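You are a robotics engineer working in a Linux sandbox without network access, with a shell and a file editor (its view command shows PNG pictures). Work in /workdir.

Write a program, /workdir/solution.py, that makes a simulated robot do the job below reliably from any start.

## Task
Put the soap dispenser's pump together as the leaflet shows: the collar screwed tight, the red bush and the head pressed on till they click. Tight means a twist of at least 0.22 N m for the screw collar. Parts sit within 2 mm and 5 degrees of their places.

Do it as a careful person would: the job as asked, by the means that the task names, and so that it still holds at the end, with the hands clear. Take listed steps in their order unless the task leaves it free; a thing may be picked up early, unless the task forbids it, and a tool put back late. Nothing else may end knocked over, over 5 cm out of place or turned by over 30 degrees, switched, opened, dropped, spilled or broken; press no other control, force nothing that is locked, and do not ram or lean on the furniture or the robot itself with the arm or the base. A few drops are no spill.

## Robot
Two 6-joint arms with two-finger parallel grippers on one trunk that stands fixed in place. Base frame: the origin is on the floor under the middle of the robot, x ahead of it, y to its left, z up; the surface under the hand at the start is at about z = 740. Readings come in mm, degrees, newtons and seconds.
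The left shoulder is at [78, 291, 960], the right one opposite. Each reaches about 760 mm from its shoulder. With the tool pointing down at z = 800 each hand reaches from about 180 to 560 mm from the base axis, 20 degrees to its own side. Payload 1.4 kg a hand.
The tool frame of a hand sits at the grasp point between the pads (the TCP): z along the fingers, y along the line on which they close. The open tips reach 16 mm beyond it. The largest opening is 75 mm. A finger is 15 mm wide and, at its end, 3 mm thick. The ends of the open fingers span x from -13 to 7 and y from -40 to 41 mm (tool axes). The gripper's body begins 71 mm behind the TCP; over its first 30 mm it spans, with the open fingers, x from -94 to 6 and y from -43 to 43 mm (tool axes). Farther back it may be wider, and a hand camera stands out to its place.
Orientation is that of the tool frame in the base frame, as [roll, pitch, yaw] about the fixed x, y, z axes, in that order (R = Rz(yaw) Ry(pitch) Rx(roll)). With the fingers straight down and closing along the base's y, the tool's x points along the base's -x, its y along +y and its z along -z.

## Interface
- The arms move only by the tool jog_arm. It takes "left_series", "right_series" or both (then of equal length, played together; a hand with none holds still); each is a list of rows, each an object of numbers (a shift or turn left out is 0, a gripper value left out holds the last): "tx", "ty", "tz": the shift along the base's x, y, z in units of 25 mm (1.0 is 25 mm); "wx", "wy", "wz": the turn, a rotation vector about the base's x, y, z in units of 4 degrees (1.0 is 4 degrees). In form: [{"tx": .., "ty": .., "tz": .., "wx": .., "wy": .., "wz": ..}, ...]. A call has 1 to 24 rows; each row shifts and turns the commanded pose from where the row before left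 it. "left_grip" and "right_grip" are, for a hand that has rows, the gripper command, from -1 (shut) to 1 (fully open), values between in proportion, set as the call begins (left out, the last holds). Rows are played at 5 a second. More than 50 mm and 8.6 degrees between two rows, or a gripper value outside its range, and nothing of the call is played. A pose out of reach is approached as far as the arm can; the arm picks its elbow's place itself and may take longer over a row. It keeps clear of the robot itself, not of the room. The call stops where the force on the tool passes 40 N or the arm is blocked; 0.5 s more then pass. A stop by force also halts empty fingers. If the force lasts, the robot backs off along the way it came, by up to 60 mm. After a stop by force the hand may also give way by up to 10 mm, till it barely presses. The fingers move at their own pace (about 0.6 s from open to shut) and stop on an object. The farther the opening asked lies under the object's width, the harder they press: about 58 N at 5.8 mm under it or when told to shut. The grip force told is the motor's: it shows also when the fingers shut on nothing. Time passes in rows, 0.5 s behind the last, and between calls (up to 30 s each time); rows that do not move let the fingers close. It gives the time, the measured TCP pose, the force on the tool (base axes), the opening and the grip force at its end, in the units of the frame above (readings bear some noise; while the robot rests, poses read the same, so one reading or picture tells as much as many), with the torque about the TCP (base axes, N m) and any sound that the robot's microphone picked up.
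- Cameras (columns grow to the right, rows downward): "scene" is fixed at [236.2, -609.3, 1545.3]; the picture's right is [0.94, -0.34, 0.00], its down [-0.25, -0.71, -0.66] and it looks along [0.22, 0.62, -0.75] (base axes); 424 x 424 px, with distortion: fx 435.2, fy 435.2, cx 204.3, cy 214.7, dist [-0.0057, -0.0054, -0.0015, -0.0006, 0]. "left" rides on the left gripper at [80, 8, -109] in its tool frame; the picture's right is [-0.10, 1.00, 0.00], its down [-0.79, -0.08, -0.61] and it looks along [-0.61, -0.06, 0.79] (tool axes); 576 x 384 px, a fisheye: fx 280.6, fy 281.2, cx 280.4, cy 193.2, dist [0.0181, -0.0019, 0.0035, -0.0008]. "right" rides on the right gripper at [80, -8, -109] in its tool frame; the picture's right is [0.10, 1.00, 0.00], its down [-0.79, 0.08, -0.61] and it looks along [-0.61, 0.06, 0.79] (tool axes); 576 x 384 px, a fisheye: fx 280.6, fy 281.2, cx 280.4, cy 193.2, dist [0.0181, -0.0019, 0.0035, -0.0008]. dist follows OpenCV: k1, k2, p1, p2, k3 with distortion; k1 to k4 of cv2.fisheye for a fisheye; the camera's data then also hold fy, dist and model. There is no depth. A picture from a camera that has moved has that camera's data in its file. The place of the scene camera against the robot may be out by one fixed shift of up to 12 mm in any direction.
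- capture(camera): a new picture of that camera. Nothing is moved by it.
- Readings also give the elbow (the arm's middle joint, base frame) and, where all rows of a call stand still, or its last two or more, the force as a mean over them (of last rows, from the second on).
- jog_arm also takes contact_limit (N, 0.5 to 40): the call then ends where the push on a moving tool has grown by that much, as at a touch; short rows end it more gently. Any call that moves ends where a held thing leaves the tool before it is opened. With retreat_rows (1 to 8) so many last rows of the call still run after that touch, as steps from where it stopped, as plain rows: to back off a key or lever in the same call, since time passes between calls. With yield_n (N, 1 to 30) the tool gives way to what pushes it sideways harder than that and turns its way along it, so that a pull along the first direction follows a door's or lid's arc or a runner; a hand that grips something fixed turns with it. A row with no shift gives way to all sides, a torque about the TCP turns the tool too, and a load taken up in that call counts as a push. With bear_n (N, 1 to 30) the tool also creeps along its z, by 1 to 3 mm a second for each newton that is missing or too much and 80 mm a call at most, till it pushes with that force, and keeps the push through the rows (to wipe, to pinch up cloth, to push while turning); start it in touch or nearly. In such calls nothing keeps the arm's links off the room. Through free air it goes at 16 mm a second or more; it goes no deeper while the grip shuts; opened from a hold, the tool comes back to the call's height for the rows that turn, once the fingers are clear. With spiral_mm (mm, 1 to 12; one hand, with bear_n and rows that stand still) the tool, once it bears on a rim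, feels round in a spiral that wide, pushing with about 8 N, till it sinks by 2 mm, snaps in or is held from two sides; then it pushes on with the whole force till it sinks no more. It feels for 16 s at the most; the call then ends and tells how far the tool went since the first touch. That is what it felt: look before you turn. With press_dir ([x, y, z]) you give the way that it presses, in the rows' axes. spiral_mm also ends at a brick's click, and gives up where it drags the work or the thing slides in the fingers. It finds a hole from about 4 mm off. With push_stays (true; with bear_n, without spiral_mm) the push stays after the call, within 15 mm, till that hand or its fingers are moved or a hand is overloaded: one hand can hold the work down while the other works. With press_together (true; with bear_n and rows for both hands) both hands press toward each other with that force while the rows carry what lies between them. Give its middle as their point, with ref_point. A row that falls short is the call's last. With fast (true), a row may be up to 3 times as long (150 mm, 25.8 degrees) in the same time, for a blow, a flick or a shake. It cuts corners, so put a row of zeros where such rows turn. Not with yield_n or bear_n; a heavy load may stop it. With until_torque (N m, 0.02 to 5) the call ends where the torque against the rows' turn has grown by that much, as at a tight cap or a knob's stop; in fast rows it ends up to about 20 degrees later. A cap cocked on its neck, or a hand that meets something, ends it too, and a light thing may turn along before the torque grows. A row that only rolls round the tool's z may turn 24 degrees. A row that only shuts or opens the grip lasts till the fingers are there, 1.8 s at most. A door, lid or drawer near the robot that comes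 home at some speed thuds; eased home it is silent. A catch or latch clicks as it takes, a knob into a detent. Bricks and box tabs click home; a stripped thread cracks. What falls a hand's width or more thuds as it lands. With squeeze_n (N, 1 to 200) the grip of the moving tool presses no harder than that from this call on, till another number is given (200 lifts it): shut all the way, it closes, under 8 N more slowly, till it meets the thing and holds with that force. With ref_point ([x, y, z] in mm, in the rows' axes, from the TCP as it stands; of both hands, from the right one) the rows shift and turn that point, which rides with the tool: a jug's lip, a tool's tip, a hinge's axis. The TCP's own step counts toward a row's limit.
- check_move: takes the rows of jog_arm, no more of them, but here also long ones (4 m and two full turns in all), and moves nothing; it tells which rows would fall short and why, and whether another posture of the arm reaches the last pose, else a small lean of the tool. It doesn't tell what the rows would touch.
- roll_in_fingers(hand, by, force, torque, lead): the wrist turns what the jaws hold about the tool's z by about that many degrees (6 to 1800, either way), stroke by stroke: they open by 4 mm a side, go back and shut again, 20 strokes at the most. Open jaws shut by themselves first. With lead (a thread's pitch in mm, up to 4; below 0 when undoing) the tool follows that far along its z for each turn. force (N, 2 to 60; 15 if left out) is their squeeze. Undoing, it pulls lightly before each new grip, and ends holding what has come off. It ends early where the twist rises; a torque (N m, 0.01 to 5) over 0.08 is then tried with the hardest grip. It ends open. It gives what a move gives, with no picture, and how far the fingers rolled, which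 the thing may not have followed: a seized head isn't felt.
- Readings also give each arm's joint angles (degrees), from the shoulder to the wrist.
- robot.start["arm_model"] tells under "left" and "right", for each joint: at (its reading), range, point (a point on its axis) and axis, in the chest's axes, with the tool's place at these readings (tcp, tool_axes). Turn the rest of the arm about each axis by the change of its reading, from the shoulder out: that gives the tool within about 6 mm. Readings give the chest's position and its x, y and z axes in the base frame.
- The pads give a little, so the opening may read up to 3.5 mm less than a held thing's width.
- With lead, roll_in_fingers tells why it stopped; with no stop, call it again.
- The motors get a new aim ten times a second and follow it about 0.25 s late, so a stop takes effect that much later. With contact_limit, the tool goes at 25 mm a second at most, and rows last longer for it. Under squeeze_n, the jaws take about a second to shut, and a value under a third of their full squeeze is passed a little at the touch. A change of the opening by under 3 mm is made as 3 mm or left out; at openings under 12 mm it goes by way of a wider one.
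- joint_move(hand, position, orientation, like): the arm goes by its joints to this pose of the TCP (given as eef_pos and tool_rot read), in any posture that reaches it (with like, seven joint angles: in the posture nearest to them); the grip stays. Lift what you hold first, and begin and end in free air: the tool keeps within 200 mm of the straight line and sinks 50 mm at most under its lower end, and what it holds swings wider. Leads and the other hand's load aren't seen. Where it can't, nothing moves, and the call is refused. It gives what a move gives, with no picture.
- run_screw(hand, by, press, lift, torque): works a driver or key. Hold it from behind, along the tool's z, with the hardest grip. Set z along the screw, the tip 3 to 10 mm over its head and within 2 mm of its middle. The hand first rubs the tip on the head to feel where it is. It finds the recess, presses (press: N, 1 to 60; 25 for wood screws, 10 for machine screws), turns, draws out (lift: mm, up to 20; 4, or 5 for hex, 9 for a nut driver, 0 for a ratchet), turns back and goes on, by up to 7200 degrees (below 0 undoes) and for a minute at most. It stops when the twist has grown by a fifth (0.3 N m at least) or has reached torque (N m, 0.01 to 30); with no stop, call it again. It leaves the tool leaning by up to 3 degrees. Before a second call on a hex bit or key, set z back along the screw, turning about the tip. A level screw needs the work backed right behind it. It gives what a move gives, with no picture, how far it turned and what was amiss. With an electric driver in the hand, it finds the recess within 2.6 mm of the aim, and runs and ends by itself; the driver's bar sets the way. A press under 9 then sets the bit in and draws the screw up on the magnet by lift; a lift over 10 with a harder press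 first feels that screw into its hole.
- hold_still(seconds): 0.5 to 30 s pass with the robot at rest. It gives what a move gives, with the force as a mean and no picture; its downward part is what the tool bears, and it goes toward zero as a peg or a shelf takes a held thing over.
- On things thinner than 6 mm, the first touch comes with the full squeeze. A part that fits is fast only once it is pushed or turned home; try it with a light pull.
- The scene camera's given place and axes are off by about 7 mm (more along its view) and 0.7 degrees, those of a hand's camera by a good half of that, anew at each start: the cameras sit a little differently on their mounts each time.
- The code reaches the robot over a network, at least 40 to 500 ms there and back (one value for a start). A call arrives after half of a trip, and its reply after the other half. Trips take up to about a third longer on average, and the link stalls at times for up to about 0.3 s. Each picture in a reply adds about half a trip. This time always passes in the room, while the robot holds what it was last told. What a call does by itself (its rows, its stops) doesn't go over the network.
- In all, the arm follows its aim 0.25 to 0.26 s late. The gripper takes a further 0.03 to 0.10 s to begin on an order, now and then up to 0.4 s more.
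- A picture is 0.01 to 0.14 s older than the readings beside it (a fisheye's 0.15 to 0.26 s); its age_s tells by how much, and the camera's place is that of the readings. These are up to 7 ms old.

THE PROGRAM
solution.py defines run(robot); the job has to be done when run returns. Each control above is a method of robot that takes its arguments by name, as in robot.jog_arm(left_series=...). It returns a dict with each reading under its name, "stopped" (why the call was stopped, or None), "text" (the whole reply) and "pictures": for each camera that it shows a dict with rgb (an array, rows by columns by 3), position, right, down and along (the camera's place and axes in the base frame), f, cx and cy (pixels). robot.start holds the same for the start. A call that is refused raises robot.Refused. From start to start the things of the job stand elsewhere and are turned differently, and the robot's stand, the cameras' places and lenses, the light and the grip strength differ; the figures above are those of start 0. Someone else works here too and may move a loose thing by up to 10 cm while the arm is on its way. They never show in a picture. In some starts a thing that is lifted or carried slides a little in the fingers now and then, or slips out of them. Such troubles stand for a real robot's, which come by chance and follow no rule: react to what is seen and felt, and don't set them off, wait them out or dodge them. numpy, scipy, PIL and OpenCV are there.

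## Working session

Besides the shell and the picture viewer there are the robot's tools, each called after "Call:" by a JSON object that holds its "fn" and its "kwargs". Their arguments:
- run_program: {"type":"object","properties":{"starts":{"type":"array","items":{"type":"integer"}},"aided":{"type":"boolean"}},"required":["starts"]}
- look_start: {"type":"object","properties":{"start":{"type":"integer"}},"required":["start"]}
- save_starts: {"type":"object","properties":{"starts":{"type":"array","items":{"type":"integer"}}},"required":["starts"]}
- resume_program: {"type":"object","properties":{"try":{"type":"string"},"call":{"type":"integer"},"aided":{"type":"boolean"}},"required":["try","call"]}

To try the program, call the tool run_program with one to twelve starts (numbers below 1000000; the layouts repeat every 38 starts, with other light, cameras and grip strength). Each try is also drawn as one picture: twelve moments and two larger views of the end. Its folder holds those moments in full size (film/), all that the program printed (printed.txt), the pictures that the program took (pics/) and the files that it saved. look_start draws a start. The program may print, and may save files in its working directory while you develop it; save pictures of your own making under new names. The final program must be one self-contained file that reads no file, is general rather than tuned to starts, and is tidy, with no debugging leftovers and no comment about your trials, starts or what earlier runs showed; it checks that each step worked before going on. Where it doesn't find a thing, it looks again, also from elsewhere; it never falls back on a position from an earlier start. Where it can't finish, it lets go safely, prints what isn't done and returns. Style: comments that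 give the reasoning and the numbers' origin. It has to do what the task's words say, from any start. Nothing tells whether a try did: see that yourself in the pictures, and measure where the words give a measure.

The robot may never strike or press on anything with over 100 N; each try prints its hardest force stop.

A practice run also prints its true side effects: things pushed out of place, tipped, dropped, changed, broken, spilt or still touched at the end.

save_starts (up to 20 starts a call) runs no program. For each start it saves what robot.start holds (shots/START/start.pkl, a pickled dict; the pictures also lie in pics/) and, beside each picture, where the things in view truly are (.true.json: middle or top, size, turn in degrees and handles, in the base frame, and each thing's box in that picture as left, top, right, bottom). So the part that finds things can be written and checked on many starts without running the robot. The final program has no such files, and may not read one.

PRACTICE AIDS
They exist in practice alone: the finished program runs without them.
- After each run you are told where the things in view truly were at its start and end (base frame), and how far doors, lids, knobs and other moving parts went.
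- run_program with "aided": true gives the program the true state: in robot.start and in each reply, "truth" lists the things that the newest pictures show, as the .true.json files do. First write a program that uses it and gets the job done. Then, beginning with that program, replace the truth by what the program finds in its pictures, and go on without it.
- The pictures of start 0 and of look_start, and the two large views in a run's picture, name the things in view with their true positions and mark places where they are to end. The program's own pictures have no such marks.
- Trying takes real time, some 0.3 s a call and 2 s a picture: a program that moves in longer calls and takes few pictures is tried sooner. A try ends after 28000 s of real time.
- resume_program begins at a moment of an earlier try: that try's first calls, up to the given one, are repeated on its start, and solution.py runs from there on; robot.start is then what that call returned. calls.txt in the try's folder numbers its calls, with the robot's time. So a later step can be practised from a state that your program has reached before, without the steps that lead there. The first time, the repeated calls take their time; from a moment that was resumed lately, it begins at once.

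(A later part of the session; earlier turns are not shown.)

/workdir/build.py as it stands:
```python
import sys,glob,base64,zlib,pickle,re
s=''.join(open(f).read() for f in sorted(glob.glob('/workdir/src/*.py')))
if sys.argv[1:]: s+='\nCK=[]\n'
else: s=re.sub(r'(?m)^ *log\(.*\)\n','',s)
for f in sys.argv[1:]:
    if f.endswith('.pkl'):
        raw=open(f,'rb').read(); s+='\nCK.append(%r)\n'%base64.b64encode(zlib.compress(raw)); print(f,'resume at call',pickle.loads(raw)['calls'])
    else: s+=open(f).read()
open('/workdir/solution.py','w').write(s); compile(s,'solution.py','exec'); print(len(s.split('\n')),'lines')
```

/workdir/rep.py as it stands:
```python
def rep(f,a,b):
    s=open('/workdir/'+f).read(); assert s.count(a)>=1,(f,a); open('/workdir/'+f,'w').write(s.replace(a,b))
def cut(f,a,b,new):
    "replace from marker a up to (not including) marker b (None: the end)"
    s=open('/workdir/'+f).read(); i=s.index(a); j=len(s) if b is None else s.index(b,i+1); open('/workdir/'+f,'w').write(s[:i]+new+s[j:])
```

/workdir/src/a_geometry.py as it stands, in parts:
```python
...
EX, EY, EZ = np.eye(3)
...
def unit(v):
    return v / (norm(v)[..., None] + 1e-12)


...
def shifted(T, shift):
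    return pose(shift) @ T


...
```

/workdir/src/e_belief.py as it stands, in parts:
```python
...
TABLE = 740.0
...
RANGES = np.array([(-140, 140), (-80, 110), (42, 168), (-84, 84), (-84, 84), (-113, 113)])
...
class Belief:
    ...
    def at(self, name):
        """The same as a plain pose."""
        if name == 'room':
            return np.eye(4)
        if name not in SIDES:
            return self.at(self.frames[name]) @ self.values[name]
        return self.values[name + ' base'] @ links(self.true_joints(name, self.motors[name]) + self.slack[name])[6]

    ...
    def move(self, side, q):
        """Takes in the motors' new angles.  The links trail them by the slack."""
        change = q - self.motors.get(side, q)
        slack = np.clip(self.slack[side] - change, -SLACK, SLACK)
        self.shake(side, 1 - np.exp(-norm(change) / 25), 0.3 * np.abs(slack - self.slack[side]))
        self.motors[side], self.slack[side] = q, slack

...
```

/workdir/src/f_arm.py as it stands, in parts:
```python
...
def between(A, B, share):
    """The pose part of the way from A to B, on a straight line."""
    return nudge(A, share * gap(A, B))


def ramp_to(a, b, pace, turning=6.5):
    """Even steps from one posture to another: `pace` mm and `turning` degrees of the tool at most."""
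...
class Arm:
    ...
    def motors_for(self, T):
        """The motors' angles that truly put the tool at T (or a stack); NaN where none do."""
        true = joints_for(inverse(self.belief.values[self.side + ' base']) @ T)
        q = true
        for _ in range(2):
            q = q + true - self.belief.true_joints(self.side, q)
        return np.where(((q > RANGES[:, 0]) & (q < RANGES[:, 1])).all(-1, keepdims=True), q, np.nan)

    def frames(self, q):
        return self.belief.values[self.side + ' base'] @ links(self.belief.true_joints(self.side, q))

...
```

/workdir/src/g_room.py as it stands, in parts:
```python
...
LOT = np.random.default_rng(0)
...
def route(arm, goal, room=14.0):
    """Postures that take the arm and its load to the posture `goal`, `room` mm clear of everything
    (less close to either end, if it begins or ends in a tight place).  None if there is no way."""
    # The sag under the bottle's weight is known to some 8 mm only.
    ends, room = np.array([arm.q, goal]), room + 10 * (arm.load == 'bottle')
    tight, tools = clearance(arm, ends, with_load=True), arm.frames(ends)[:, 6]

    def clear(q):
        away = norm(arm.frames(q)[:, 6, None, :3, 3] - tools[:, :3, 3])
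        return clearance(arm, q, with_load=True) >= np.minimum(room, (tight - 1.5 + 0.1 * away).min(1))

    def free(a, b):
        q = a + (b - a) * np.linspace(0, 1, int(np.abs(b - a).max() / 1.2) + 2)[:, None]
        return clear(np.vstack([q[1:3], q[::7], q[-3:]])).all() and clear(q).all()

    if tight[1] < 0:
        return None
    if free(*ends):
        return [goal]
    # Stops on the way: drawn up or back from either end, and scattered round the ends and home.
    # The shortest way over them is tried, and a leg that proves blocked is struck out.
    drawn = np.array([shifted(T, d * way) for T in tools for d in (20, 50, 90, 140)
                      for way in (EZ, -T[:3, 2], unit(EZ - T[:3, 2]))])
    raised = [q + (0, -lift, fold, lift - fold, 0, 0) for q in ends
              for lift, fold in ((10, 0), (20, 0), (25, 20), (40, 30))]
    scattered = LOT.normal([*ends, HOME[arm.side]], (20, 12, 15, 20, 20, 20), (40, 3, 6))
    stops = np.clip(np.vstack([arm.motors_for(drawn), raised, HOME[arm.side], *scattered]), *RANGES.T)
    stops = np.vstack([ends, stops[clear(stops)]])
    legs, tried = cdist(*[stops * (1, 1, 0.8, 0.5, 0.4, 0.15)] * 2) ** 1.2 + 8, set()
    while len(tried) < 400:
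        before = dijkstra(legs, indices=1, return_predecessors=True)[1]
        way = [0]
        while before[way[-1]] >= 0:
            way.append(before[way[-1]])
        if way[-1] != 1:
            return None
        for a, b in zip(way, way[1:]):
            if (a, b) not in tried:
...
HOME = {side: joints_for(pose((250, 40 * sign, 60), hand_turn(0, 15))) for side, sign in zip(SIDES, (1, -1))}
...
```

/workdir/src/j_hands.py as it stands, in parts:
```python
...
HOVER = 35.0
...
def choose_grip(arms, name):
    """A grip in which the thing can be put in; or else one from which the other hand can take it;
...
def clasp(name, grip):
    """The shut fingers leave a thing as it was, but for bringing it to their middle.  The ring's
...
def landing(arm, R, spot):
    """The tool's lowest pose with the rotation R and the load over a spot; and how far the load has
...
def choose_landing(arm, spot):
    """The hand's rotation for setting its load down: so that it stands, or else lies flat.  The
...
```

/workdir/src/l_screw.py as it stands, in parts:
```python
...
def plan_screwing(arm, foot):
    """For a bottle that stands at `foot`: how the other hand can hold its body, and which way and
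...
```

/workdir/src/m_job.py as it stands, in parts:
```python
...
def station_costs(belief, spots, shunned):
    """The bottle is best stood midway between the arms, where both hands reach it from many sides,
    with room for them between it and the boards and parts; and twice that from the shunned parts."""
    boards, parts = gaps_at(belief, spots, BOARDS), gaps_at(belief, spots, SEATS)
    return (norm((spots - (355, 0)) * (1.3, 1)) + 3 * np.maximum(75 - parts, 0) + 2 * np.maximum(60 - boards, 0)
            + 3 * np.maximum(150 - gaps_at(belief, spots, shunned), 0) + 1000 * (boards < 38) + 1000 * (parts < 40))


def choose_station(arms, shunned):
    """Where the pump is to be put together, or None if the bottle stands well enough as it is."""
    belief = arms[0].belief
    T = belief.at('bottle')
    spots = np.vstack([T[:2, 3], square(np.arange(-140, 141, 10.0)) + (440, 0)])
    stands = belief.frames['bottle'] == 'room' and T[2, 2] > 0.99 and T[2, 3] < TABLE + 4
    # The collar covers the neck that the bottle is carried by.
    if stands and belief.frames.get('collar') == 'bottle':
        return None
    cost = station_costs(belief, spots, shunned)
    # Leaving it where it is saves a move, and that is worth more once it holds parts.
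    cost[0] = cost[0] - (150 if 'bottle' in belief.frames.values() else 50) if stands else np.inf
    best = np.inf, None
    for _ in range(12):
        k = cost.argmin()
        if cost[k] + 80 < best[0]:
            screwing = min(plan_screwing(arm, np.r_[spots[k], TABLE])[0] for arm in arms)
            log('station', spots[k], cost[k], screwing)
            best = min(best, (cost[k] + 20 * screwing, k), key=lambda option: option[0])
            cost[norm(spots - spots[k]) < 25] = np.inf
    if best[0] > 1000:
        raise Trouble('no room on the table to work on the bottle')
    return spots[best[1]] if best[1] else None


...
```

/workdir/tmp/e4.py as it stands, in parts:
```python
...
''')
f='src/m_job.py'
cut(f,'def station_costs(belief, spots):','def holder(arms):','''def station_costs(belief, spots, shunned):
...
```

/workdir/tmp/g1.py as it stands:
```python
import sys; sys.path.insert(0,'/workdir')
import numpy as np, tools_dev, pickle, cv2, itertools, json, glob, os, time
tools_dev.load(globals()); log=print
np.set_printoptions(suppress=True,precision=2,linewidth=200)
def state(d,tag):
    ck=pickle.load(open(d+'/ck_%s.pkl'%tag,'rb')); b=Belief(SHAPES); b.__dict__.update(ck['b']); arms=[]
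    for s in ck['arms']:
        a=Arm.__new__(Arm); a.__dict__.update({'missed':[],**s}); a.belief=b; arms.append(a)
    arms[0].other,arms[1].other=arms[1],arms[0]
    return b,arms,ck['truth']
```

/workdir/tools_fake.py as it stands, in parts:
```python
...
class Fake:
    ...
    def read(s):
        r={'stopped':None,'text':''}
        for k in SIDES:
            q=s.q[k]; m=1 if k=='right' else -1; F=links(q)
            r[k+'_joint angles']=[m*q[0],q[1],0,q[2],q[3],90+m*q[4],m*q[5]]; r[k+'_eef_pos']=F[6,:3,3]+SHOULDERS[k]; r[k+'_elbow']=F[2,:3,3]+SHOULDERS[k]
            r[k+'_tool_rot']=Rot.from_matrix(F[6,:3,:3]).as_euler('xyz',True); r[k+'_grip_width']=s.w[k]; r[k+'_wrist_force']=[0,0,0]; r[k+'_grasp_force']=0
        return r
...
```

```bash
cd /workdir; cat src/l_screw.py; cat src/k_fit.py
```

```text
# ======================================================================================
# Screwing the collar down.
# ======================================================================================

STACK = ['bottle', *SEATS][:-1]
WIDE = 52           # the opening with which the fingers swing back round the collar


def collar_grips(arm, centre, headings, pitch, raised=0):
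    """Postures with the fingers round the collar.  Their tips stay at one height while it sinks."""
    foot = np.r_[centre[:2], TABLE + raised]
    return arm.motors_for(np.array([shifted(hand_on(143, heading, pitch), foot) for heading in headings]))


def longest_run(good):
    edges = np.flatnonzero(np.diff(np.r_[0, good, 0])).reshape(-1, 2)
    return np.arange(*max(edges, key=np.ptp, default=(0, 0)))


def plan_screwing(arm, foot):
    """For a bottle that stands at `foot`: how the other hand can hold its body, and which way and
    how far this one can then turn the collar.  Returns (cost, the turning arm, the holding hand's
    pose, its way back, the stroke's headings, the turning hand's pitch), or just (inf,)."""
    holder = arm.other
    holds = np.array([shifted(hand_on(floor, bearing(holder, foot) + h, pitch), foot) for h in range(-180, 180, 15)
                      for pitch, floor in ((-65, 70), (-70, 70), (-70, 80), (-70, 90), (-76, 90), (74, 80), (82, 92))])
    backs = -50 * unit(holds[:, :3, 2] * (1, 1, 0))
    drawn = holds.copy()
    drawn[:, :3, 3] += backs
    q = np.array([holder.motors_for(holds), holder.motors_for(drawn)])
    room = np.min([clearance(holder, stage, OPEN, STACK, mind_other=False) for stage in q], 0)
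    # A holding hand with its camera underneath sees the bottle poorly.
    costs = strain(q).max(0) / 4 + np.maximum(12 - room, 0) / 3 + (holds[:, 2, 0] < 0)
    headings, best = bearing(arm, foot) + np.arange(130, -131, -5), (np.inf,)
    for pitch in (15, 25, 35):
        # The turning hand must be able to rise from anywhere on its stroke.
        grips = np.array([collar_grips(arm, foot, headings, pitch, raised) for raised in (0, 25, 60)])
        usable = (clearance(arm, grips[0], WIDE, STACK, mind_other=False) > 10) & ~np.isnan(grips).any((0, 2))
        for k in np.flatnonzero((room > 4) & (costs < best[0] - 1) & usable.any()):
            gaps = np.zeros(len(headings))
            gaps[usable] = apart(arm, grips[:, usable].reshape(-1, 6), WIDE, q[0, k][None], 62).reshape(3, -1).min(0)
            for margin in (10, 15, 20, 25):
                stroke = longest_run(gaps > margin)
                cost = costs[k] + 25 / max(len(stroke) - 5, 1) + (25 - margin) / 5
                if len(stroke) > 9 and cost < best[0]:
                    best = cost, arm, holds[k], backs[k], headings[stroke], pitch
    return best


def hold_bottle(holder, hold, back):
    belief = holder.belief
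    planned = belief.at('bottle')[:3, 3]
    holder.fingers(OPEN)
    travel(holder, holder.motors_for(shifted(hold, back)))
    for away in (back / 2, 0):
        look(holder, ['bottle'])
        goal = shifted(hold, belief.at('bottle')[:3, 3] - planned + away)
        holder.line(goal)
    holder.settle(goal, 10 * EZ, across=1.0, along=2, tilt=1.5)
    holder.fingers(0, 50)
    log('   holding', holder.opening)
    if abs(holder.opening - 59) > 4:
        raise Trouble('the fingers did not close on the bottle')


def twists(arm):
    """The clockwise twist that an arm's motors put on the collar, and the least of it that the other's take up."""
    return arm.reply[arm.side + '_moment'][2], -arm.reply[arm.other.side + '_moment'][2]


def tighten(arm, room):
    """Winds up the twist, for `room` degrees at most.  Returns whether it reached the mark."""
    arm.fingers(0, 55)
    start = arm.q
    for want in (0.5, 0.7, 0.8, 0.9) + (1.0,) * 8 + (1.2,) * 8:
        arm.play([arm.q + arm.strain_for(arm.q, 5, want)] * 3)
        log('   tighten', want, twists(arm), (arm.q - start)[5])
        if twists(arm)[0] > 0.48 and twists(arm)[1] > 0.3:
            return True
        if norm(gap(arm.frames(start)[6], arm.tool)[3:]) > room:
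            break
    return False


def swing_round(arm, path, end):
    here = norm(path - arm.q).argmin()
    arm.follow(path[np.linspace(here, end, abs(end - here) + 1).round().astype(int)])


def screw(arms):
    """One hand holds the bottle, as it would spin on the table at 0.2 N m; the other turns."""
    belief = arms[0].belief
    foot = belief.at('bottle')[:3, 3]
    plan = min((plan_screwing(arm, foot) for arm in arms), key=lambda plan: plan[0])
    if len(plan) == 1:
        raise Trouble('no room for a hand on the bottle')
    _, arm, hold, back, headings, pitch = plan
    log('screw', plan[0], arm.side, headings[[0, -1]], pitch)
    above = collar_grips(arm, foot, headings, pitch, 60)
    entry = strain(above).argmin()
    travel(arm.other, HOME[arm.other.side])
    travel(arm, above[entry], opening=WIDE)
    # Resting on the thread's start, the collar's foot is at 135 mm; screwed home, at 129.
    stand_on_axis(belief, 'collar', 133, 3)
    if not look(arm, ['collar', 'bottle'])['collar']:
        raise Gone('bottle')
    hold_bottle(arm.other, hold, back)
    path = collar_grips(arm, belief.at('collar')[:3, 3], headings, pitch)
    arm.line(arm.frames(path[entry])[6], 10)
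    # The thread takes about two turns.  The last 20 degrees of a stroke are kept for tightening.
    for stroke in range(1100 // int(np.ptp(headings[:-4])) + 3):
        swing_round(arm, path, 0)
        if stroke < 3:
            look(arm, ['collar', 'bottle'])
            path = collar_grips(arm, belief.at('collar')[:3, 3], headings, pitch)
        arm.settle(arm.frames(path[0])[6], 13 * EZ, across=1.2, along=2, tilt=2)
        arm.fingers(0, 20)
        if abs(arm.opening - 40) > 3:
            raise Trouble('the fingers did not close on the collar')
        stopped = arm.follow(path[1:-4], free=False, push=5, until_torque=0.15)
        log('   stroke', stopped, twists(arm))
        tight = (stopped or twists(arm)[0] > 0.2) and tighten(arm, 20)
        arm.relax()
        arm.fingers(WIDE)
        if tight:
            break
    else:
        raise Trouble('the collar does not get tight')
    swing_round(arm, path, entry)
    arm.follow([above[entry]], 15)
    arm.other.fingers(OPEN)
    arm.other.line(shifted(arm.other.tool, back))
    belief.loosen('bottle', spread(3, 3, 0, 0, 0, 10))
    stand_on_axis(belief, 'collar', 131, 3)
    found = [look(eye, ['bottle', 'collar'])['collar'] for eye in arms]
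    log('   collar', found, belief.values['collar'][:3, 3])
    return not any(found) or belief.values['collar'][2, 3] < 132.5


# ======================================================================================
# Putting a part in.
# ======================================================================================

# For each part, as heights of its foot above the bottle's: where it is brought to, the rims that it
# must pass (whose, and where), where it is let go, and where it then rests.
Seat = collections.namedtuple('Seat', 'above rims free rest')
BARREL = 77.6
MOUTH, STEM = BARREL + 80.2, 197
SEATS = {'ring': Seat(172, [('bottle', 142)], 138.5, 136),
         'barrel': Seat(176, [('ring', 146)], BARREL + 6, BARREL),
         'tube': Seat(MOUTH + 30, [('barrel', MOUTH), ('barrel', MOUTH - 60)], MOUTH - 62, 24),
         'ball': Seat(MOUTH + 30, [('barrel', MOUTH)], MOUTH + 4, 89),
         'spring': Seat(MOUTH + 30, [('barrel', MOUTH)], MOUTH - 20, 94),
         'piston': Seat(MOUTH + 30, [('barrel', MOUTH)], MOUTH - 18, 130),
         'bush': Seat(STEM + 30, [('piston', STEM), ('barrel', MOUTH)], MOUTH - 2, MOUTH - 5.8),
         'collar': Seat(STEM + 22, [('bottle', 149.5)], 140, 135),
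         'head': Seat(STEM + 30, [('piston', STEM)], STEM - 3, STEM - 12)}

PRESSED = ('bush', 'head')
# How far above its seat a part may be measured and yet count as down on it.
SLIGHT = {'ring': 2, 'barrel': 2.5, 'piston': 3, 'bush': 0.8, 'collar': 3, 'head': 1.2}


class Gone(Trouble):
    """The bottle, or a part that was put on it, doesn't show where it should."""

    def __init__(self, name):
        super().__init__('the %s is not to be seen in its place' % name)
        self.name = name


def on_axis(belief, host, height):
    """The point at a height above the bottle's foot that lies over the top of the host."""
    top = carry(belief.at(host), max(solid.high for solid in SHAPES[host]) * EZ)
    return np.r_[top[:2], belief.at('bottle')[2, 3] + height]


def watch(helper, heights, postures):
    """Brings a hand's camera to where it sees the bottle's axis at these heights from the side,
    clear of the other arm's postures."""
    points = helper.belief.at('bottle')[:3, 3] + np.outer(heights, EZ)
    own = bearing(helper, points[0])
    for span, distances, dips in ((30, (150, 180, 220), (15, 25, 35)), (60, (180, 220, 270), (15, 30, 45))):
        q = vantage(helper, points, own + np.arange(-span, span + 1, 15), own, distances, dips, avoid=postures)
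        if q is not None:
            travel(helper, q, opening=OPEN)
            # Little of the bottle itself may show once its neck is covered.
            marks = [name for name in ('bottle', 'barrel', 'collar') if 'bottle' in helper.belief.chain(name)]
            if not any(look(helper, marks).values()):
                raise Gone('bottle')
            return
    raise Trouble('no place for the second camera')


def foot_levers(arm):
    """How far the load's foot moves in the room for one degree of each joint."""
    foot = arm.belief.values[arm.load][:3, 3]
    return arm.tool[:3, :3] @ (adjoint(pose(-foot)) @ joint_levers(arm.q))[:3]


def foot_height(arm):
    return arm.belief.at(arm.load)[2, 3] - arm.belief.at('bottle')[2, 3]


def wiggle(arm, radius):
    """Draws the load twice round a spiral while it bears lightly on a rim, so that it finds the
    hole.  The wrist gives 5 mm to a newton, so the load's own circles are much smaller."""
    aim, steps = arm.aim, np.arange(22)
    spiral = (radius + steps[:, None] / 7) * np.c_[np.cos(0.6 * steps), np.sin(0.6 * steps)]
    aims = np.tile(aim, (24, 1))
    aims[:22, 3:5] += spiral @ np.linalg.inv(foot_levers(arm)[:2, 3:5]).T
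    arm.play(aims)


def look_twice(arm, *hosts):
    """Looks at the load and its host with both cameras."""
    found = [look(eye, [arm.load, *hosts], steady=['spring']) for eye in (arm, arm.other)]
    own, other = (f[arm.load] for f in found)
    if other is False or not (own or other):
        raise Trouble('the %s is not to be seen in the hand' % arm.load)
    for name in hosts:
        if not any(f[name] for f in found):
            raise Gone(name)


def line_up(arm, R, host, rim):
    """Brings the load's foot just over a rim, till both cameras agree that it is there.  Returns
    how far the foot moves for one degree of the shoulder."""
    belief = arm.belief
    arm.line(upright_at(arm, R, on_axis(belief, host, rim + 9)), 6, free=False)
    for enough in (0.4, 0.6, 0.7, 0.9, 1.2):
        look_twice(arm, host)
        way, foot = foot_levers(arm)[:, 1], belief.values[arm.load][:3, 3]
        goal = upright_at(arm, R, on_axis(belief, host, rim) + 4.5 * way / way[2])
        if arm.settle(goal, foot, across=enough, along=2.5, tilt=1.5, axis=unit(way), tries=0):
            break
        arm.settle(goal, foot, across=0.4, along=1.8, tilt=1.0, axis=unit(way))
    log('   lined up', enough, belief.at(arm.load)[:3, 3] - on_axis(belief, host, rim), 'tilt %.1f' % angle(belief.at(arm.load)[:3, 2], EZ))
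    return way


def enter(arm, R, host, rim, depth):
    """Dips the load in past a rim.  One that skids off over the rim is lined up anew."""
    belief, name = arm.belief, arm.load
    for skid in (2, 4, 8):
        way = line_up(arm, R, host, rim)
        # The ball is let fall from here.  Fingertips that followed it into the bore would catch there.
        if depth <= 0:
            return
        # The shoulder alone takes it down, as every joint that moves adds to the scatter.
        arm.step_joints(np.eye(6)[1] * (rim - depth - 1.5 - foot_height(arm)) / way[2])
        for radius in (2, 5, 5, None):
            off = belief.at(name)[:3, 3] - on_axis(belief, host, rim)
            log('   dipped', off, arm.force)
            if off[2] < max(0.3 * depth, 1) - depth:
                return
            if radius is None or norm(off[:2]) > skid:
                break
            wiggle(arm, radius)
    raise Trouble('the %s does not go into the %s' % (name, host))


def lower(arm, R, host, height):
    """Takes the load straight down, in steps so short that a snag pushes with a few newtons only.
    Returns whether it got there."""
    step, stalls = 6, 0
    while foot_height(arm) > height + 2.5 and stalls < 3:
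        before = foot_height(arm)
        aim = max(before - step, height)
        arm.line(upright_at(arm, R, on_axis(arm.belief, host, aim)), 5, free=False)
        log('   lower', arm.belief.at(arm.load)[:3, 3] - on_axis(arm.belief, host, aim), arm.force)
        step = min(step + 3, 15)
        if foot_height(arm) > aim + 3:
            step = 6
            wiggle(arm, 2)
        stalls += foot_height(arm) > before - 1.5
    return stalls < 3


def insert(arm):
    """Brings the load over the bottle and as far in as the fingers can take it."""
    belief, name = arm.belief, arm.load
    above, rims, free, _ = SEATS[name]
    (host, first), (_, last) = rims[0], rims[-1]
    R = choose_heading(arm, on_axis(belief, host, free), above - free, [name, 'bottle'])
    postures = arm.motors_for(np.array([upright_at(arm, R, on_axis(belief, host, h)) for h in (above, last, free)]))
    watch(arm.other, (min(first, MOUTH) - 25, first, above - 10), postures)
    travel(arm, postures[0])
    look_twice(arm)
    for host, rim in rims:
        if (rim < first or name == 'collar') and not lower(arm, R, host, rim + 9):
            raise Trouble('the %s is stuck' % name)
        if not held_well(arm):
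            raise Trouble('the %s has slid in the fingers' % name)
        # Fingers that came down farther on the part than they should would meet the rim.
        stop = free + max(HOLDS[name][0] - 0.5 - fingertips(arm), 0)
        enter(arm, R, host, rim, min(4.5, rim - stop))
    # What sticks well inside is better let go: drawing it out again would lift the barrel with it.
    if not lower(arm, R, host, stop):
        arm.relax()
        look_twice(arm)
        if foot_height(arm) > rim - 6:
            raise Trouble('the %s is stuck' % name)
    log('   in', belief.at(name)[:3, 3] - on_axis(belief, host, free), arm.force)
    look(arm.other, [name])


def press(arm):
    """Pushes the load straight down, harder and harder, till it clicks.  If the robot stops the push,
    the part is to be let go all the same, as it may be fast by then."""
    q = arm.q
    with contextlib.suppress(Trouble):
        for force in (4, 8, 12, 16, 20, 25, 30):
            if not arm.clicked:
                aim = q + arm.strain_for(q, force)
                arm.play([*ramp_to(arm.aim, aim, 5), aim, aim, aim])
                log('   press', force, arm.force, arm.belief.at(arm.load)[:3, 3], arm.q - q)
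    arm.play(ramp_to(arm.aim, arm.q, 8))


def stand_on_axis(belief, name, height, play):
    """Takes it that a part stands upright over its host, `play` mm about a height."""
    R = (inverse(belief.at('bottle')) @ belief.at(name if name in belief.values else 'bottle'))[:3, :3]
    x, y, _ = carry(inverse(belief.at('bottle')), on_axis(belief, SEATS[name].rims[-1][0], height))
    belief.put(name, pose((x, y, height), swing(R[:, 2], EZ) @ R), spread(0.6, 0.6, play, 1.5, 1.5, 5), 'bottle')


def jiggle(arms):
    """A part may hang in the barrel by friction alone.  Rocking the barrel in the neck frees it."""
    arm = take_hold(arms, 'barrel')
    wiggle(arm, 4)
    release(arm, 'bottle', spread(0.5, 0.5, 0.3, 0.5, 0.5, 1), 60)


def peer(arms, name):
    """Looks straight down the barrel's bore.  Returns whether a part shows in it, and whether
    it lies at the bottom.

    The floor there has a third of the wall's light or less.  The tube's cup makes it yellow: red
    exceeds blue by half of their sum.  The ball makes it grey, with a black gap round it between 6
    and 8.5 mm from the axis.  The spring's coils hide that gap: even the darkest of them are twice
    as light as the floor."""
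    belief = arms[0].belief
    mouth, floor = on_axis(belief, 'barrel', MOUTH), on_axis(belief, 'barrel', SEATS['spring'].rest)
    for arm in arms:
        own = bearing(arm, mouth)
        q = vantage(arm, np.array([mouth, floor]), own + np.arange(-60, 61, 20), own, (150, 175, 200), (90,))
        if q is not None:
            make_way(arm, q[None])
            travel(arm, q, opening=OPEN)
            view = arm.photo()
            if not any(look(arm, ['barrel', 'bottle'], view).values()):
                raise Gone('bottle')
            rings = [[turn(a * EZ) @ (radius, 0, 0) for a in range(0, 360, 15)]
                     for radius in (3, *np.arange(6, 9, 0.5), 10)]
            spots = carry(inverse(camera_of(view)), on_axis(belief, 'barrel', SEATS['spring'].rest) + rings)
            colours = sample(view.rgb, view.pixel(spots))
            (red, _, blue), light = colours[0].mean(0), colours.mean(2)
            middle, darkest, wall = np.median([light[0], light[1:-1].min(0), light[-1]], 1)
            yellow, deep = (red - blue) / (red + blue + 2) > 0.25, middle < 0.4 * wall
            log('   peer', name, '%.2f' % ((red - blue) / (red + blue + 2)), middle, darkest, wall)
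            return {'tube': yellow, 'ball': deep and not yellow, 'spring': deep and darkest > 1.15 * middle}[name], deep
    raise Trouble('no place to look down the barrel from')


def seated(arms, name):
    """Whether a part sits in its place.  If it shows elsewhere on the bottle, the belief has it
    there; if it shows nowhere, it is forgotten."""
    belief, (_, _, free, rest) = arms[0].belief, SEATS[name]
    sunk = name in ('tube', 'ball', 'spring')
    stand_on_axis(belief, name, free if sunk else (2 * rest + free) / 3, 1.5 if sunk else (free - rest) / 2)
    found = [look(eye, ['bottle', name], steady=['spring']) for eye in arms]
    if not any(f['bottle'] and f[name] is not None for f in found):
        travel(arms[1], HOME[arms[1].side])
        watch(arms[0], (120, STEM), arms[1].q[None])
        found[0] = look(arms[0], [name], steady=['spring'])
    found = [f[name] for f in found]
    height, tilt = belief.values[name][2, 3], angle(belief.at(name)[:3, 2], EZ)
    log('   seated', name, found, belief.values[name][:3, 3], 'tilt %.1f' % tilt)
    if sunk and not all(found):
        inside, down = peer(arms, name)
        if inside:
            stand_on_axis(belief, name, rest if down else height, 0.5)
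            return down
    if not (all if name == 'spring' else any)(found):
        belief.forget(name)
        return False
    # A ring that is cocked in the neck looks level from one side.
    if name == 'ring' and False in found:
        return False
    clicked = name in PRESSED and any(arm.clicked for arm in arms)
    return not sunk and (clicked or height < rest + SLIGHT[name] and tilt < 6)
```

```bash
cd /workdir; export OMP_NUM_THREADS=1; cat > tmp/b1.py <<'E'
exec(open('/workdir/tmp/g1.py').read())
import re
dirs={}
for f in sorted(glob.glob('runs/*/ck_bottle.pkl')):
    d=os.path.dirname(f); s=int(d.split('start')[1]); 
    if int(d[5:8])>=46: dirs[s%38]=d
print(sorted(dirs))
log=lambda *a:None
for L in sorted(dirs):
    if L%2!=int(sys.argv[1]): continue
    try: b,arms,truth=state(dirs[L],'bottle')
    except Exception as e: print(L,e); continue
    for a in arms: a.__dict__.setdefault('shy',0.0)
    p=b.at('bottle')[:3,3]
    own=station_costs(b,p[None,:2],())[0]; scr=min(plan_screwing(a,np.r_[p[:2],TABLE])[0] for a in arms)
    spot=choose_station(arms,())
    if spot is None: print(L,p[:2].round(),'stays'); continue
    g=choose_grip(arms,'bottle'); arm=g.arm
    b.move(arm.other.side,HOME[arm.other.side])
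    b.move(arm.side,arm.motors_for(b.at('bottle')@g.T)); arm.opening=32; clasp('bottle',g)
    b.move(arm.side,arm.motors_for(shifted(arm.tool,45*EZ)))
    R=choose_landing(arm,spot); above=arm.motors_for(shifted(landing(arm,R,spot)[0],HOVER*EZ))
    path=route(arm,above); qs=np.vstack([ramp_to(a,c,25) for a,c in zip([arm.q,*path],path)])
    z=(arm.frames(qs)[:,6]@b.values['bottle'])[:,2,3]-TABLE
    print(L,p[:2].round(),'own %.0f scr %.1f'%(own,scr),'->',spot,'%.0f'%station_costs(b,spot[None],())[0],arm.side,'rows',len(qs),'z',z[:12].round().astype(int).tolist(),'max %.0f'%z.max(),flush=True)
E
(timeout 500 python3 tmp/b1.py 0 > tmp/b1_0.txt 2>&1 & timeout 500 python3 tmp/b1.py 1 > tmp/b1_1.txt 2>&1; wait); cat tmp/b1_0.txt tmp/b1_1.txt | sort -n | cut -c1-200
```

```text
0 [621.  87.] own 367 scr inf -> [320.   0.] 46 left rows 17 z [62, 78, 93, 106, 119, 130, 122, 114, 106, 97, 89, 80] max 130
[0, 1, 2, 3, 4, 5, 6, 7, 8, 9, 10, 11, 12, 13, 14, 15, 16, 17, 18, 19, 20, 21, 22, 23, 24, 25, 26, 27, 28, 29, 30, 31, 32, 33, 34, 35, 36, 37]
[0, 1, 2, 3, 4, 5, 6, 7, 8, 9, 10, 11, 12, 13, 14, 15, 16, 17, 18, 19, 20, 21, 22, 23, 24, 25, 26, 27, 28, 29, 30, 31, 32, 33, 34, 35, 36, 37]
1 [532. -92.] own 248 scr 9.1 -> [350.   0.] 6 right rows 10 z [63, 61, 59, 57, 54, 51, 47, 44, 39, 35] max 63
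2 [ 347. -247.] own 247 scr 6.6 -> [340.   0.] 20 right rows 18 z [65, 64, 63, 61, 60, 58, 57, 55, 53, 52, 50, 48] max 65
3 [421. -25.] own 90 scr 5.2 -> [350.   0.] 6 right rows 4 z [43, 41, 38, 35] max 43
4 [516. -32.] own 212 scr 9.4 -> [340. -10.] 28 right rows 9 z [66, 86, 80, 74, 67, 60, 52, 44, 35] max 86
5 [ 553. -123.] own 286 scr 9.9 -> [310. -10.] 61 right rows 13 z [49, 52, 55, 57, 59, 60, 60, 61, 60, 59, 57, 55] max 61
6 [439.   3.] own 124 scr 5.5 -> [350.   0.] 6 right rows 4 z [44, 42, 39, 35] max 44
7 [522.  89.] own 270 scr 7.9 -> [310.   0.] 71 left rows 14 z [51, 56, 61, 66, 70, 74, 77, 80, 82, 84, 85, 68] max 85
8 [540.  13.] own 258 scr inf -> [340. -70.] 73 left rows 11 z [61, 62, 62, 62, 62, 61, 60, 59, 57, 55, 35] max 62
9 [ 380. -129.] own 149 scr 6.7 -> [340.  10.] 28 right rows 9 z [47, 49, 52, 57, 62, 53, 46, 40, 35] max 62
10 [458.   5.] own 134 scr inf -> [340. -50.] 59 right rows 7 z [51, 55, 58, 59, 58, 55, 35] max 59
11 [394. -48.] own 70 scr 2.9 -> [350.   0.] 6 right rows 3 z [42, 38, 35] max 42
12 [ 425. -225.] own 243 scr 6.5 -> [350.   0.] 6 right rows 12 z [65, 62, 60, 57, 54, 51, 49, 46, 43, 40, 38, 35] max 65
13 [371.  48.] stays
14 [341. -11.] stays
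15 [391.  10.] own 99 scr 4.2 -> [350.  10.] 12 left rows 2 z [40, 35] max 40
16 [527.  16.] own 228 scr 10.1 -> [320. -50.] 70 left rows 14 z [56, 69, 84, 101, 119, 108, 98, 88, 78, 69, 60, 51] max 119
17 [353.  -4.] own 1141 scr 4.8 -> [320. -40.] 61 right rows 3 z [43, 39, 35] max 43
18 [320. 118.] own 127 scr 3.8 -> [400.  20.] 69 left rows 11 z [51, 58, 65, 74, 84, 94, 106, 85, 66, 49, 35] max 106
19 [515.  -2.] own 208 scr 10.2 -> [420.   0.] 93 right rows 5 z [44, 43, 41, 39, 35] max 44
20 [454. -38.] own 136 scr 6.0 -> [350.   0.] 6 right rows 11 z [55, 67, 80, 95, 110, 95, 80, 67, 55, 44, 35] max 110
21 [444.  75.] own 138 scr 5.8 -> [350.   0.] 6 left rows 5 z [43, 41, 39, 37, 35] max 43
22 [571.  33.] own 318 scr inf -> [350.   0.] 11 left rows 11 z [50, 55, 59, 60, 61, 62, 61, 60, 58, 55, 35] max 62
23 [549.   1.] own 252 scr inf -> [360.   0.] 6 left rows 11 z [59, 73, 86, 82, 78, 72, 66, 59, 52, 44, 35] max 86
24 [ 553. -266.] own 385 scr inf -> [320. -80.] 92 right rows 16 z [63, 81, 98, 114, 110, 104, 99, 93, 87, 80, 73, 66] max 114
25 [353. -80.] own 97 scr 4.0 -> [350.   0.] 6 right rows 5 z [65, 59, 51, 44, 35] max 65
26 [284. 138.] own 182 scr 4.8 -> [310.  40.] 72 left rows 7 z [56, 67, 78, 88, 71, 54, 35] max 88
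27 [387.  79.] own 94 scr 5.5 -> [350.   0.] 6 left rows 4 z [43, 40, 38, 35] max 43
28 [ 455. -124.] own 215 scr 6.9 -> [440.   0.] 122 right rows 6 z [44, 43, 42, 40, 38, 35] max 44
29 [328.  63.] own 72 scr 4.6 -> [350.   0.] 6 left rows 3 z [43, 40, 35] max 43
30 [ 339. -194.] own 195 scr 7.8 -> [430.  30.] 106 right rows 17 z [56, 68, 80, 93, 106, 119, 133, 147, 161, 176, 156, 136] max 176
31 [461. 148.] own 203 scr 6.5 -> [350.   0.] 6 left rows 9 z [46, 47, 49, 50, 51, 52, 53, 54, 35] max 54
32 [545.  19.] own 256 scr inf -> [320.   0.] 46 left rows 14 z [62, 77, 91, 105, 117, 127, 116, 105, 93, 82, 70, 58] max 127
33 [544.   9.] own 246 scr inf -> [360. -10.] 12 left rows 9 z [50, 54, 57, 59, 60, 59, 58, 55, 35] max 60
34 [454.  65.] own 157 scr 5.9 -> [350.   0.] 6 left rows 9 z [52, 59, 66, 72, 79, 85, 68, 52, 35] max 85
35 [383.  -3.] stays
36 [ 436. -110.] own 153 scr 6.8 -> [350.   0.] 6 right rows 7 z [47, 48, 50, 51, 53, 54, 35] max 54
37 [551. 258.] own 433 scr 9.3 -> [350.   0.] 6 left rows 18 z [48, 51, 55, 59, 63, 67, 72, 76, 81, 87, 92, 98] max 103
```

```bash
cd /workdir; grep -v "^      fit\|^   look\|head pan\|^      try" runs/050_start23/log.txt | grep -A14 "^grasp bottle" | head -34 | cut -c1-170; cat dev_drop.py; grep -l "DROP bottle" runs/*/log.txt; python3 -c "import mujoco" 
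```

```text
grasp bottle left cost 4.3 opening 46 pitch 35
   at grip True [-0.55  0.19  0.02 -0.12  0.07 -0.77]
   shut 32.0 32.3
   in hand bottle lean 35 tips 126.6 opening 32.0 [ 77.67  -0.47 120.25]
TROUBLE () stopped in row 4 (left hand): the held thing left the tool
   lost bottle 0.0
   search bottle 0.90 [518.42  11.92 740.17] 0.0
   locate bottle 2 0.86
      bottle  belief [518.74  12.   810.95] tilt 0.0 sd [1.43 1.44 0.48] truth [531.0, 16.0, 811.0] 0 [740.0, 882.0]
station [360.   0.] 6.5 4.49270225172755
grasp bottle left cost 4.3 opening 46 pitch 35
   at grip True [-0.16 -0.51 -0.28 -0.11  0.51 -0.33]
   shut 32.5 32.3
   in hand bottle lean 35 tips 125.9 opening 32.5 [ 78.29  -0.88 118.97]
      still bottle 408 share 0.93 was 0.88 moved 0.04
      still bottle 402 share 0.92 was 0.88 moved 0.07
   down [362.32  -1.37 741.  ] tilt 1 [-0.7 -0.3  0.8]
   locate bottle 2 0.82
      bottle  belief [363.5    2.34 811.08] tilt 0.0 sd [1.27 1.23 0.48] truth [374.0, 4.0, 811.0] 0 [740.0, 882.0]
station [363.49   2.35] -38.710966951307284 4.555058025687124
CHECKPOINT ring call 102 real 259 cpu 52
   locate ring 2 0.92
      ring    belief [277.78 -39.06 745.12] tilt 0.0 sd [1.14 1.13 0.46] truth [289.0, -37.0, 745.0] 0 [740.0, 750.0]
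grasp ring left cost 2.3 opening 21 pitch 15
   at grip True [ 0.71  0.28  0.12  0.38  0.66 -1.99]

_insert=insert; RND=np.random.default_rng(); DROPS={n:int(RND.uniform()<(.3 if n=='ball' else .6)) for n in SEATS}; DROPS['ring']=2
def insert(arm):
    name=arm.load; b=arm.belief
    if DROPS[name]>0:
        DROPS[name]-=1; S=SEATS[name]
        R=choose_heading(arm,on_axis(b,'bottle',S.free),S.above-S.free,[name,'bottle'])
        goal=arm.motors_for(upright_at(arm,R,on_axis(b,'bottle',S.above))); make_way(arm,goal[None]); path=route(arm,goal)
        if path is not None:
            fine=[q for a,c in zip([arm.q,*path],path) for q in ramp_to(a,c,10)]
            arm.follow(fine[:max(1,int(RND.uniform(0,0.85)*len(fine)))])
        log('DROP',name,b.at(name)[:3,3])
        arm.fingers(arm.width+12); arm.play([arm.aim]*3); arm.fingers(0,12)
        raise Trouble('DROP '+name)
    _insert(arm)
```

```bash
cd /workdir; export OMP_NUM_THREADS=1; rm -rf tmp/src_bak11; cp -r src tmp/src_bak11; python3 - <<'E'
from rep import *
rep('src/g_room.py',"""    stops = np.clip(np.vstack([arm.motors_for(drawn), raised, HOME[arm.side], *scattered]), *RANGES.T)
    stops = np.vstack([ends, stops[clear(stops)]])
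    legs, tried = cdist(*[stops * (1, 1, 0.8, 0.5, 0.4, 0.15)] * 2) ** 1.2 + 8, set()
""","""    if arm.load == 'bottle':
        aside = unit(np.cross(tools[1, :3, 3] - tools[0, :3, 3], EZ))
        drawn = np.array([shifted(between(*tools, share), up * EZ + off * aside) for share in (0, 0.25, 0.5, 0.75, 1)
                          for up in (0, 20, 40, 70) for off in range(-120, 121, 30)])
    stops = np.clip(np.vstack([arm.motors_for(drawn), raised, HOME[arm.side], *scattered]), *RANGES.T)
    stops = np.vstack([ends, stops[clear(stops)]])
    legs, tried = cdist(*[stops * (1, 1, 0.8, 0.5, 0.4, 0.15)] * 2) ** 1.2 + 8, set()
    # The bottle is carried round things rather than over them: from low down it would land on its foot.
    if arm.load == 'bottle':
        heights = np.maximum(arm.frames(stops)[:, 6, 2, 3] - tools[:, 2, 3].max(), 0)
        legs *= 1 + np.add.outer(heights, heights) / 30
""")
rep('src/m_job.py',"(150 if 'bottle' in belief.frames.values() else 50)","(180 if 'bottle' in belief.frames.values() else 90)")
E
sed -i "s/    path=route(arm,above); /    t0=time.time(); path=route(arm,above); print('%.1fs'%(time.time()-t0),end=' ',file=sys.stderr); /" tmp/b1.py; cat tools_dev.py | head -20
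(timeout 500 python3 tmp/b1.py 0 > tmp/b1_0.txt 2>tmp/e0 & timeout 500 python3 tmp/b1.py 1 > tmp/b1_1.txt 2>tmp/e1; wait); cat tmp/b1_0.txt tmp/b1_1.txt | sort -n | grep -v '^\[' | cut -c1-200; cat tmp/e0 tmp/e1
```

```text
import sys, glob, types, pickle, numpy as np, cv2
def source(upto='zz'):
    return ''.join(open(f).read() for f in sorted(glob.glob('/workdir/src/*.py')) if f.split('/')[-1][:len(upto)]<=upto)
def load(g,upto='zz'):
    for f in sorted(glob.glob('/workdir/src/*.py')):
        if f.split('/')[-1][:len(upto)]<=upto: exec(compile(open(f).read(),f,'exec'),g)
np.set_printoptions(suppress=True,linewidth=200,precision=2)
NAMES={'soap dispenser':'bottle','seal ring':'ring','pump barrel':'barrel','dip tube':'tube','valve ball':'ball','pump spring':'spring','pump piston':'piston','guide bush':'bush','screw collar':'collar','pump head':'head','leaflet':'leaflet'}
def tname(t): return NAMES.get(t['name']) or {320:'long',256:'short'}.get(int(t['size'][0]),t['name'])
HEIGHT=dict(bottle=142,ring=10,barrel=80,tube=70,ball=12,spring=36,piston=67,bush=15,collar=23,head=26,long=74,short=62,leaflet=265)
def tpose(t):
    "upright things only"
    a=np.radians(t['yaw']); T=np.eye(4); T[:2,:2]=[[np.cos(a),-np.sin(a)],[np.sin(a),np.cos(a)]]
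    T[:3,3]=[*t['centre'][:2],t['foot_top_z'][0]]
    if tname(t)=='head': T[:3,3]+=T[:3,1]*13; T[:3,:2]=np.c_[-T[:3,1],T[:3,0]]
    if tname(t)=='barrel': T[:3,3]-=T[:3,0]*1
    return T
def campose(pic):
    U,_,V=np.linalg.svd(np.c_[pic['right'],pic['down'],pic['along']]); T=np.eye(4); T[:3,:3]=U@V; T[:3,3]=pic['position']; return T
def show(view,marks,zoom=3,crop=None,gamma=.7,rot=True):
0 [621.  87.] own 367 scr inf -> [320.   0.] 46 left rows 15 z [50, 55, 59, 62, 65, 67, 68, 69, 68, 67, 65, 63] max 69
1 [532. -92.] own 248 scr 9.1 -> [350.   0.] 6 right rows 11 z [45, 45, 45, 44, 44, 43, 42, 40, 39, 37, 35] max 45
2 [ 347. -247.] own 247 scr 6.6 -> [340.   0.] 20 right rows 18 z [45, 44, 44, 43, 43, 43, 43, 43, 43, 43, 42, 42] max 45
3 [421. -25.] own 90 scr 5.2 -> [350.   0.] 6 right rows 4 z [43, 41, 38, 35] max 43
4 [516. -32.] own 212 scr 9.4 -> [340. -10.] 28 right rows 8 z [45, 44, 43, 40, 40, 39, 37, 35] max 45
5 [ 553. -123.] own 286 scr 9.9 -> [310. -10.] 61 right rows 13 z [49, 52, 55, 57, 59, 60, 60, 61, 60, 59, 57, 55] max 61
6 [439.   3.] own 124 scr 5.5 -> [350.   0.] 6 right rows 4 z [44, 42, 39, 35] max 44
7 [522.  89.] own 270 scr 7.9 -> [310.   0.] 71 left rows 14 z [45, 45, 47, 49, 51, 52, 54, 55, 55, 56, 56, 55] max 56
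8 [540.  13.] own 258 scr inf -> [340. -70.] 73 left rows 13 z [58, 71, 83, 75, 67, 60, 59, 59, 58, 56, 55, 45] max 83
9 [ 380. -129.] own 149 scr 6.7 -> [340.  10.] 28 right rows 6 z [44, 42, 40, 39, 37, 35] max 44
10 [458.   5.] own 134 scr inf -> [340. -50.] 59 right rows 7 z [50, 54, 57, 58, 58, 46, 35] max 58
11 [394. -48.] stays
12 [ 425. -225.] own 243 scr 6.5 -> [350.   0.] 6 right rows 15 z [44, 43, 43, 43, 44, 45, 47, 49, 51, 54, 49, 45] max 54
13 [371.  48.] stays
14 [341. -11.] stays
15 [391.  10.] own 99 scr 4.2 -> [350.  10.] 12 left rows 2 z [40, 35] max 40
16 [527.  16.] own 228 scr 10.1 -> [320. -50.] 70 left rows 11 z [45, 44, 43, 46, 49, 52, 55, 58, 51, 43, 35] max 58
17 [353.  -4.] own 1141 scr 4.8 -> [320. -40.] 61 right rows 3 z [43, 39, 35] max 43
18 [320. 118.] stays
19 [515.  -2.] own 208 scr 10.2 -> [420.   0.] 93 right rows 5 z [44, 43, 41, 39, 35] max 44
20 [454. -38.] own 136 scr 6.0 -> [350.   0.] 6 right rows 7 z [45, 45, 43, 41, 39, 37, 35] max 45
21 [444.  75.] own 138 scr 5.8 -> [350.   0.] 6 left rows 5 z [43, 41, 39, 37, 35] max 43
22 [571.  33.] own 318 scr inf -> [350.   0.] 11 left rows 12 z [45, 44, 43, 43, 42, 40, 47, 52, 58, 50, 42, 35] max 58
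23 [549.   1.] own 252 scr inf -> [360.   0.] 6 left rows 9 z [45, 44, 43, 42, 40, 40, 39, 38, 35] max 45
24 [ 553. -266.] own 385 scr inf -> [320. -80.] 92 right rows 16 z [45, 45, 50, 54, 58, 61, 64, 65, 66, 66, 66, 64] max 66
25 [353. -80.] own 97 scr 4.0 -> [350.   0.] 6 right rows 5 z [43, 40, 38, 37, 35] max 43
26 [284. 138.] own 182 scr 4.8 -> [310.  40.] 72 left rows 8 z [44, 43, 41, 40, 41, 40, 38, 35] max 44
27 [387.  79.] own 94 scr 5.5 -> [350.   0.] 6 left rows 4 z [43, 40, 38, 35] max 43
28 [ 455. -124.] own 215 scr 6.9 -> [440.   0.] 122 right rows 6 z [44, 43, 42, 40, 38, 35] max 44
29 [328.  63.] stays
30 [ 339. -194.] own 195 scr 7.8 -> [430.  30.] 106 right rows 15 z [48, 51, 54, 56, 58, 60, 61, 60, 58, 58, 58, 58] max 61
31 [461. 148.] own 203 scr 6.5 -> [350.   0.] 6 left rows 10 z [44, 43, 41, 40, 46, 52, 58, 50, 43, 35] max 58
32 [545.  19.] own 256 scr inf -> [320.   0.] 46 left rows 16 z [48, 50, 52, 54, 55, 56, 57, 58, 58, 57, 50, 45] max 58
33 [544.   9.] own 246 scr inf -> [360. -10.] 12 left rows 9 z [44, 42, 48, 52, 55, 57, 50, 43, 35] max 57
34 [454.  65.] own 157 scr 5.9 -> [350.   0.] 6 left rows 8 z [45, 45, 43, 42, 40, 38, 37, 35] max 45
35 [383.  -3.] stays
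36 [ 436. -110.] own 153 scr 6.8 -> [350.   0.] 6 right rows 7 z [44, 43, 41, 40, 38, 37, 35] max 44
37 [551. 258.] own 433 scr 9.3 -> [350.   0.] 6 left rows 17 z [46, 47, 49, 50, 51, 52, 53, 54, 55, 56, 58, 57] max 58
0.9s 0.5s 0.4s 0.0s 1.4s 0.6s 0.5s 0.5s 0.4s 0.6s 1.2s 0.6s 0.0s 2.7s 0.4s 0.3s 0.2s 0.4s 0.0s 0.7s 1.1s 0.4s 0.0s 0.0s 0.0s 0.0s 0.3s 0.3s 0.0s 0.7s 0.8s 1.3s 
```

```bash
cd /workdir; python3 - <<'E'
from rep import *
cut('src/g_room.py',"    drawn = np.array([shifted(T, d * way) for T in tools for d in (20, 50, 90, 140)","    while len(tried) < 400:","""    drawn = [shifted(T, d * way) for T in tools for d in (20, 50, 90, 140)
             for way in (EZ, -T[:3, 2], unit(EZ - T[:3, 2]))]
    raised = [q + (0, -lift, fold, lift - fold, 0, 0) for q in ends
              for lift, fold in ((10, 0), (20, 0), (25, 20), (40, 30))]
    scattered = LOT.normal([*ends, HOME[arm.side]], (20, 12, 15, 20, 20, 20), (40, 3, 6))
    # The bottle goes round things rather than over them: from low down it would land on its foot.
    if heavy:
        aside = unit(np.cross(tools[1, :3, 3] - tools[0, :3, 3], EZ))
        drawn += [shifted(between(*tools, share), up * EZ + off * aside) for share in (0, 0.25, 0.5, 0.75, 1)
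                  for up in (0, 20, 40, 70) for off in range(-120, 121, 30)]
    stops = np.clip(np.vstack([arm.motors_for(np.array(drawn)), raised, HOME[arm.side], *scattered]), *RANGES.T)
    stops = np.vstack([ends, stops[clear(stops)]])
    heights = heavy * np.maximum(arm.frames(stops)[:, 6, 2, 3] - tools[:, 2, 3].max(), 0)
    legs = (cdist(*[stops * (1, 1, 0.8, 0.5, 0.4, 0.15)] * 2) ** 1.2 + 8) * (1 + np.add.outer(heights, heights) / 30)
    tried = set()
""")
rep('src/g_room.py',"""    # The sag under the bottle's weight is known to some 8 mm only.
    ends, room = np.array([arm.q, goal]), room + 10 * (arm.load == 'bottle')
""","""    ends, heavy = np.array([arm.q, goal]), arm.load == 'bottle'
    room += 10 * heavy      # the sag under the bottle's weight is known to some 8 mm only
""")
E
sed -n '/^def route/,/^def bearing/p' src/g_room.py; cat rep.py; grep -n "def unit" -A4 src/a_geometry.py
```

```text
def route(arm, goal, room=14.0):
    """Postures that take the arm and its load to the posture `goal`, `room` mm clear of everything
    (less close to either end, if it begins or ends in a tight place).  None if there is no way."""
    ends, heavy = np.array([arm.q, goal]), arm.load == 'bottle'
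    room += 10 * heavy      # the sag under the bottle's weight is known to some 8 mm only
    tight, tools = clearance(arm, ends, with_load=True), arm.frames(ends)[:, 6]

    def clear(q):
        away = norm(arm.frames(q)[:, 6, None, :3, 3] - tools[:, :3, 3])
        return clearance(arm, q, with_load=True) >= np.minimum(room, (tight - 1.5 + 0.1 * away).min(1))

    def free(a, b):
        q = a + (b - a) * np.linspace(0, 1, int(np.abs(b - a).max() / 1.2) + 2)[:, None]
        return clear(np.vstack([q[1:3], q[::7], q[-3:]])).all() and clear(q).all()

    if tight[1] < 0:
        return None
    if free(*ends):
        return [goal]
    # Stops on the way: drawn up or back from either end, and scattered round the ends and home.
    # The shortest way over them is tried, and a leg that proves blocked is struck out.
    drawn = [shifted(T, d * way) for T in tools for d in (20, 50, 90, 140)
             for way in (EZ, -T[:3, 2], unit(EZ - T[:3, 2]))]
    raised = [q + (0, -lift, fold, lift - fold, 0, 0) for q in ends
              for lift, fold in ((10, 0), (20, 0), (25, 20), (40, 30))]
    scattered = LOT.normal([*ends, HOME[arm.side]], (20, 12, 15, 20, 20, 20), (40, 3, 6))
    # The bottle goes round things rather than over them: from low down it would land on its foot.
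    if heavy:
        aside = unit(np.cross(tools[1, :3, 3] - tools[0, :3, 3], EZ))
        drawn += [shifted(between(*tools, share), up * EZ + off * aside) for share in (0, 0.25, 0.5, 0.75, 1)
                  for up in (0, 20, 40, 70) for off in range(-120, 121, 30)]
    stops = np.clip(np.vstack([arm.motors_for(np.array(drawn)), raised, HOME[arm.side], *scattered]), *RANGES.T)
    stops = np.vstack([ends, stops[clear(stops)]])
    heights = heavy * np.maximum(arm.frames(stops)[:, 6, 2, 3] - tools[:, 2, 3].max(), 0)
    legs = (cdist(*[stops * (1, 1, 0.8, 0.5, 0.4, 0.15)] * 2) ** 1.2 + 8) * (1 + np.add.outer(heights, heights) / 30)
    tried = set()
    while len(tried) < 400:
        before = dijkstra(legs, indices=1, return_predecessors=True)[1]
        way = [0]
        while before[way[-1]] >= 0:
            way.append(before[way[-1]])
        if way[-1] != 1:
            return None
        for a, b in zip(way, way[1:]):
            if (a, b) not in tried:
                tried.add((a, b))
                if not free(stops[a], stops[b]):
                    legs[a, b] = legs[b, a] = np.inf
                    break
        else:
            return list(stops[way[1:]])
    return None


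def bearing(arm, point):
def rep(f,a,b):
    s=open('/workdir/'+f).read(); assert s.count(a)>=1,(f,a); open('/workdir/'+f,'w').write(s.replace(a,b))
def cut(f,a,b,new):
    "replace from marker a up to (not including) marker b (None: the end)"
    s=open('/workdir/'+f).read(); i=s.index(a); j=len(s) if b is None else s.index(b,i+1); open('/workdir/'+f,'w').write(s[:i]+new+s[j:])
33:def unit(v):
34-    return v / (norm(v)[..., None] + 1e-12)
35-
36-
37-def turn(vector):
```

```bash
cd /workdir; python3 build.py dev_hooks.py dev_run.py
```

```text
2876 lines
```

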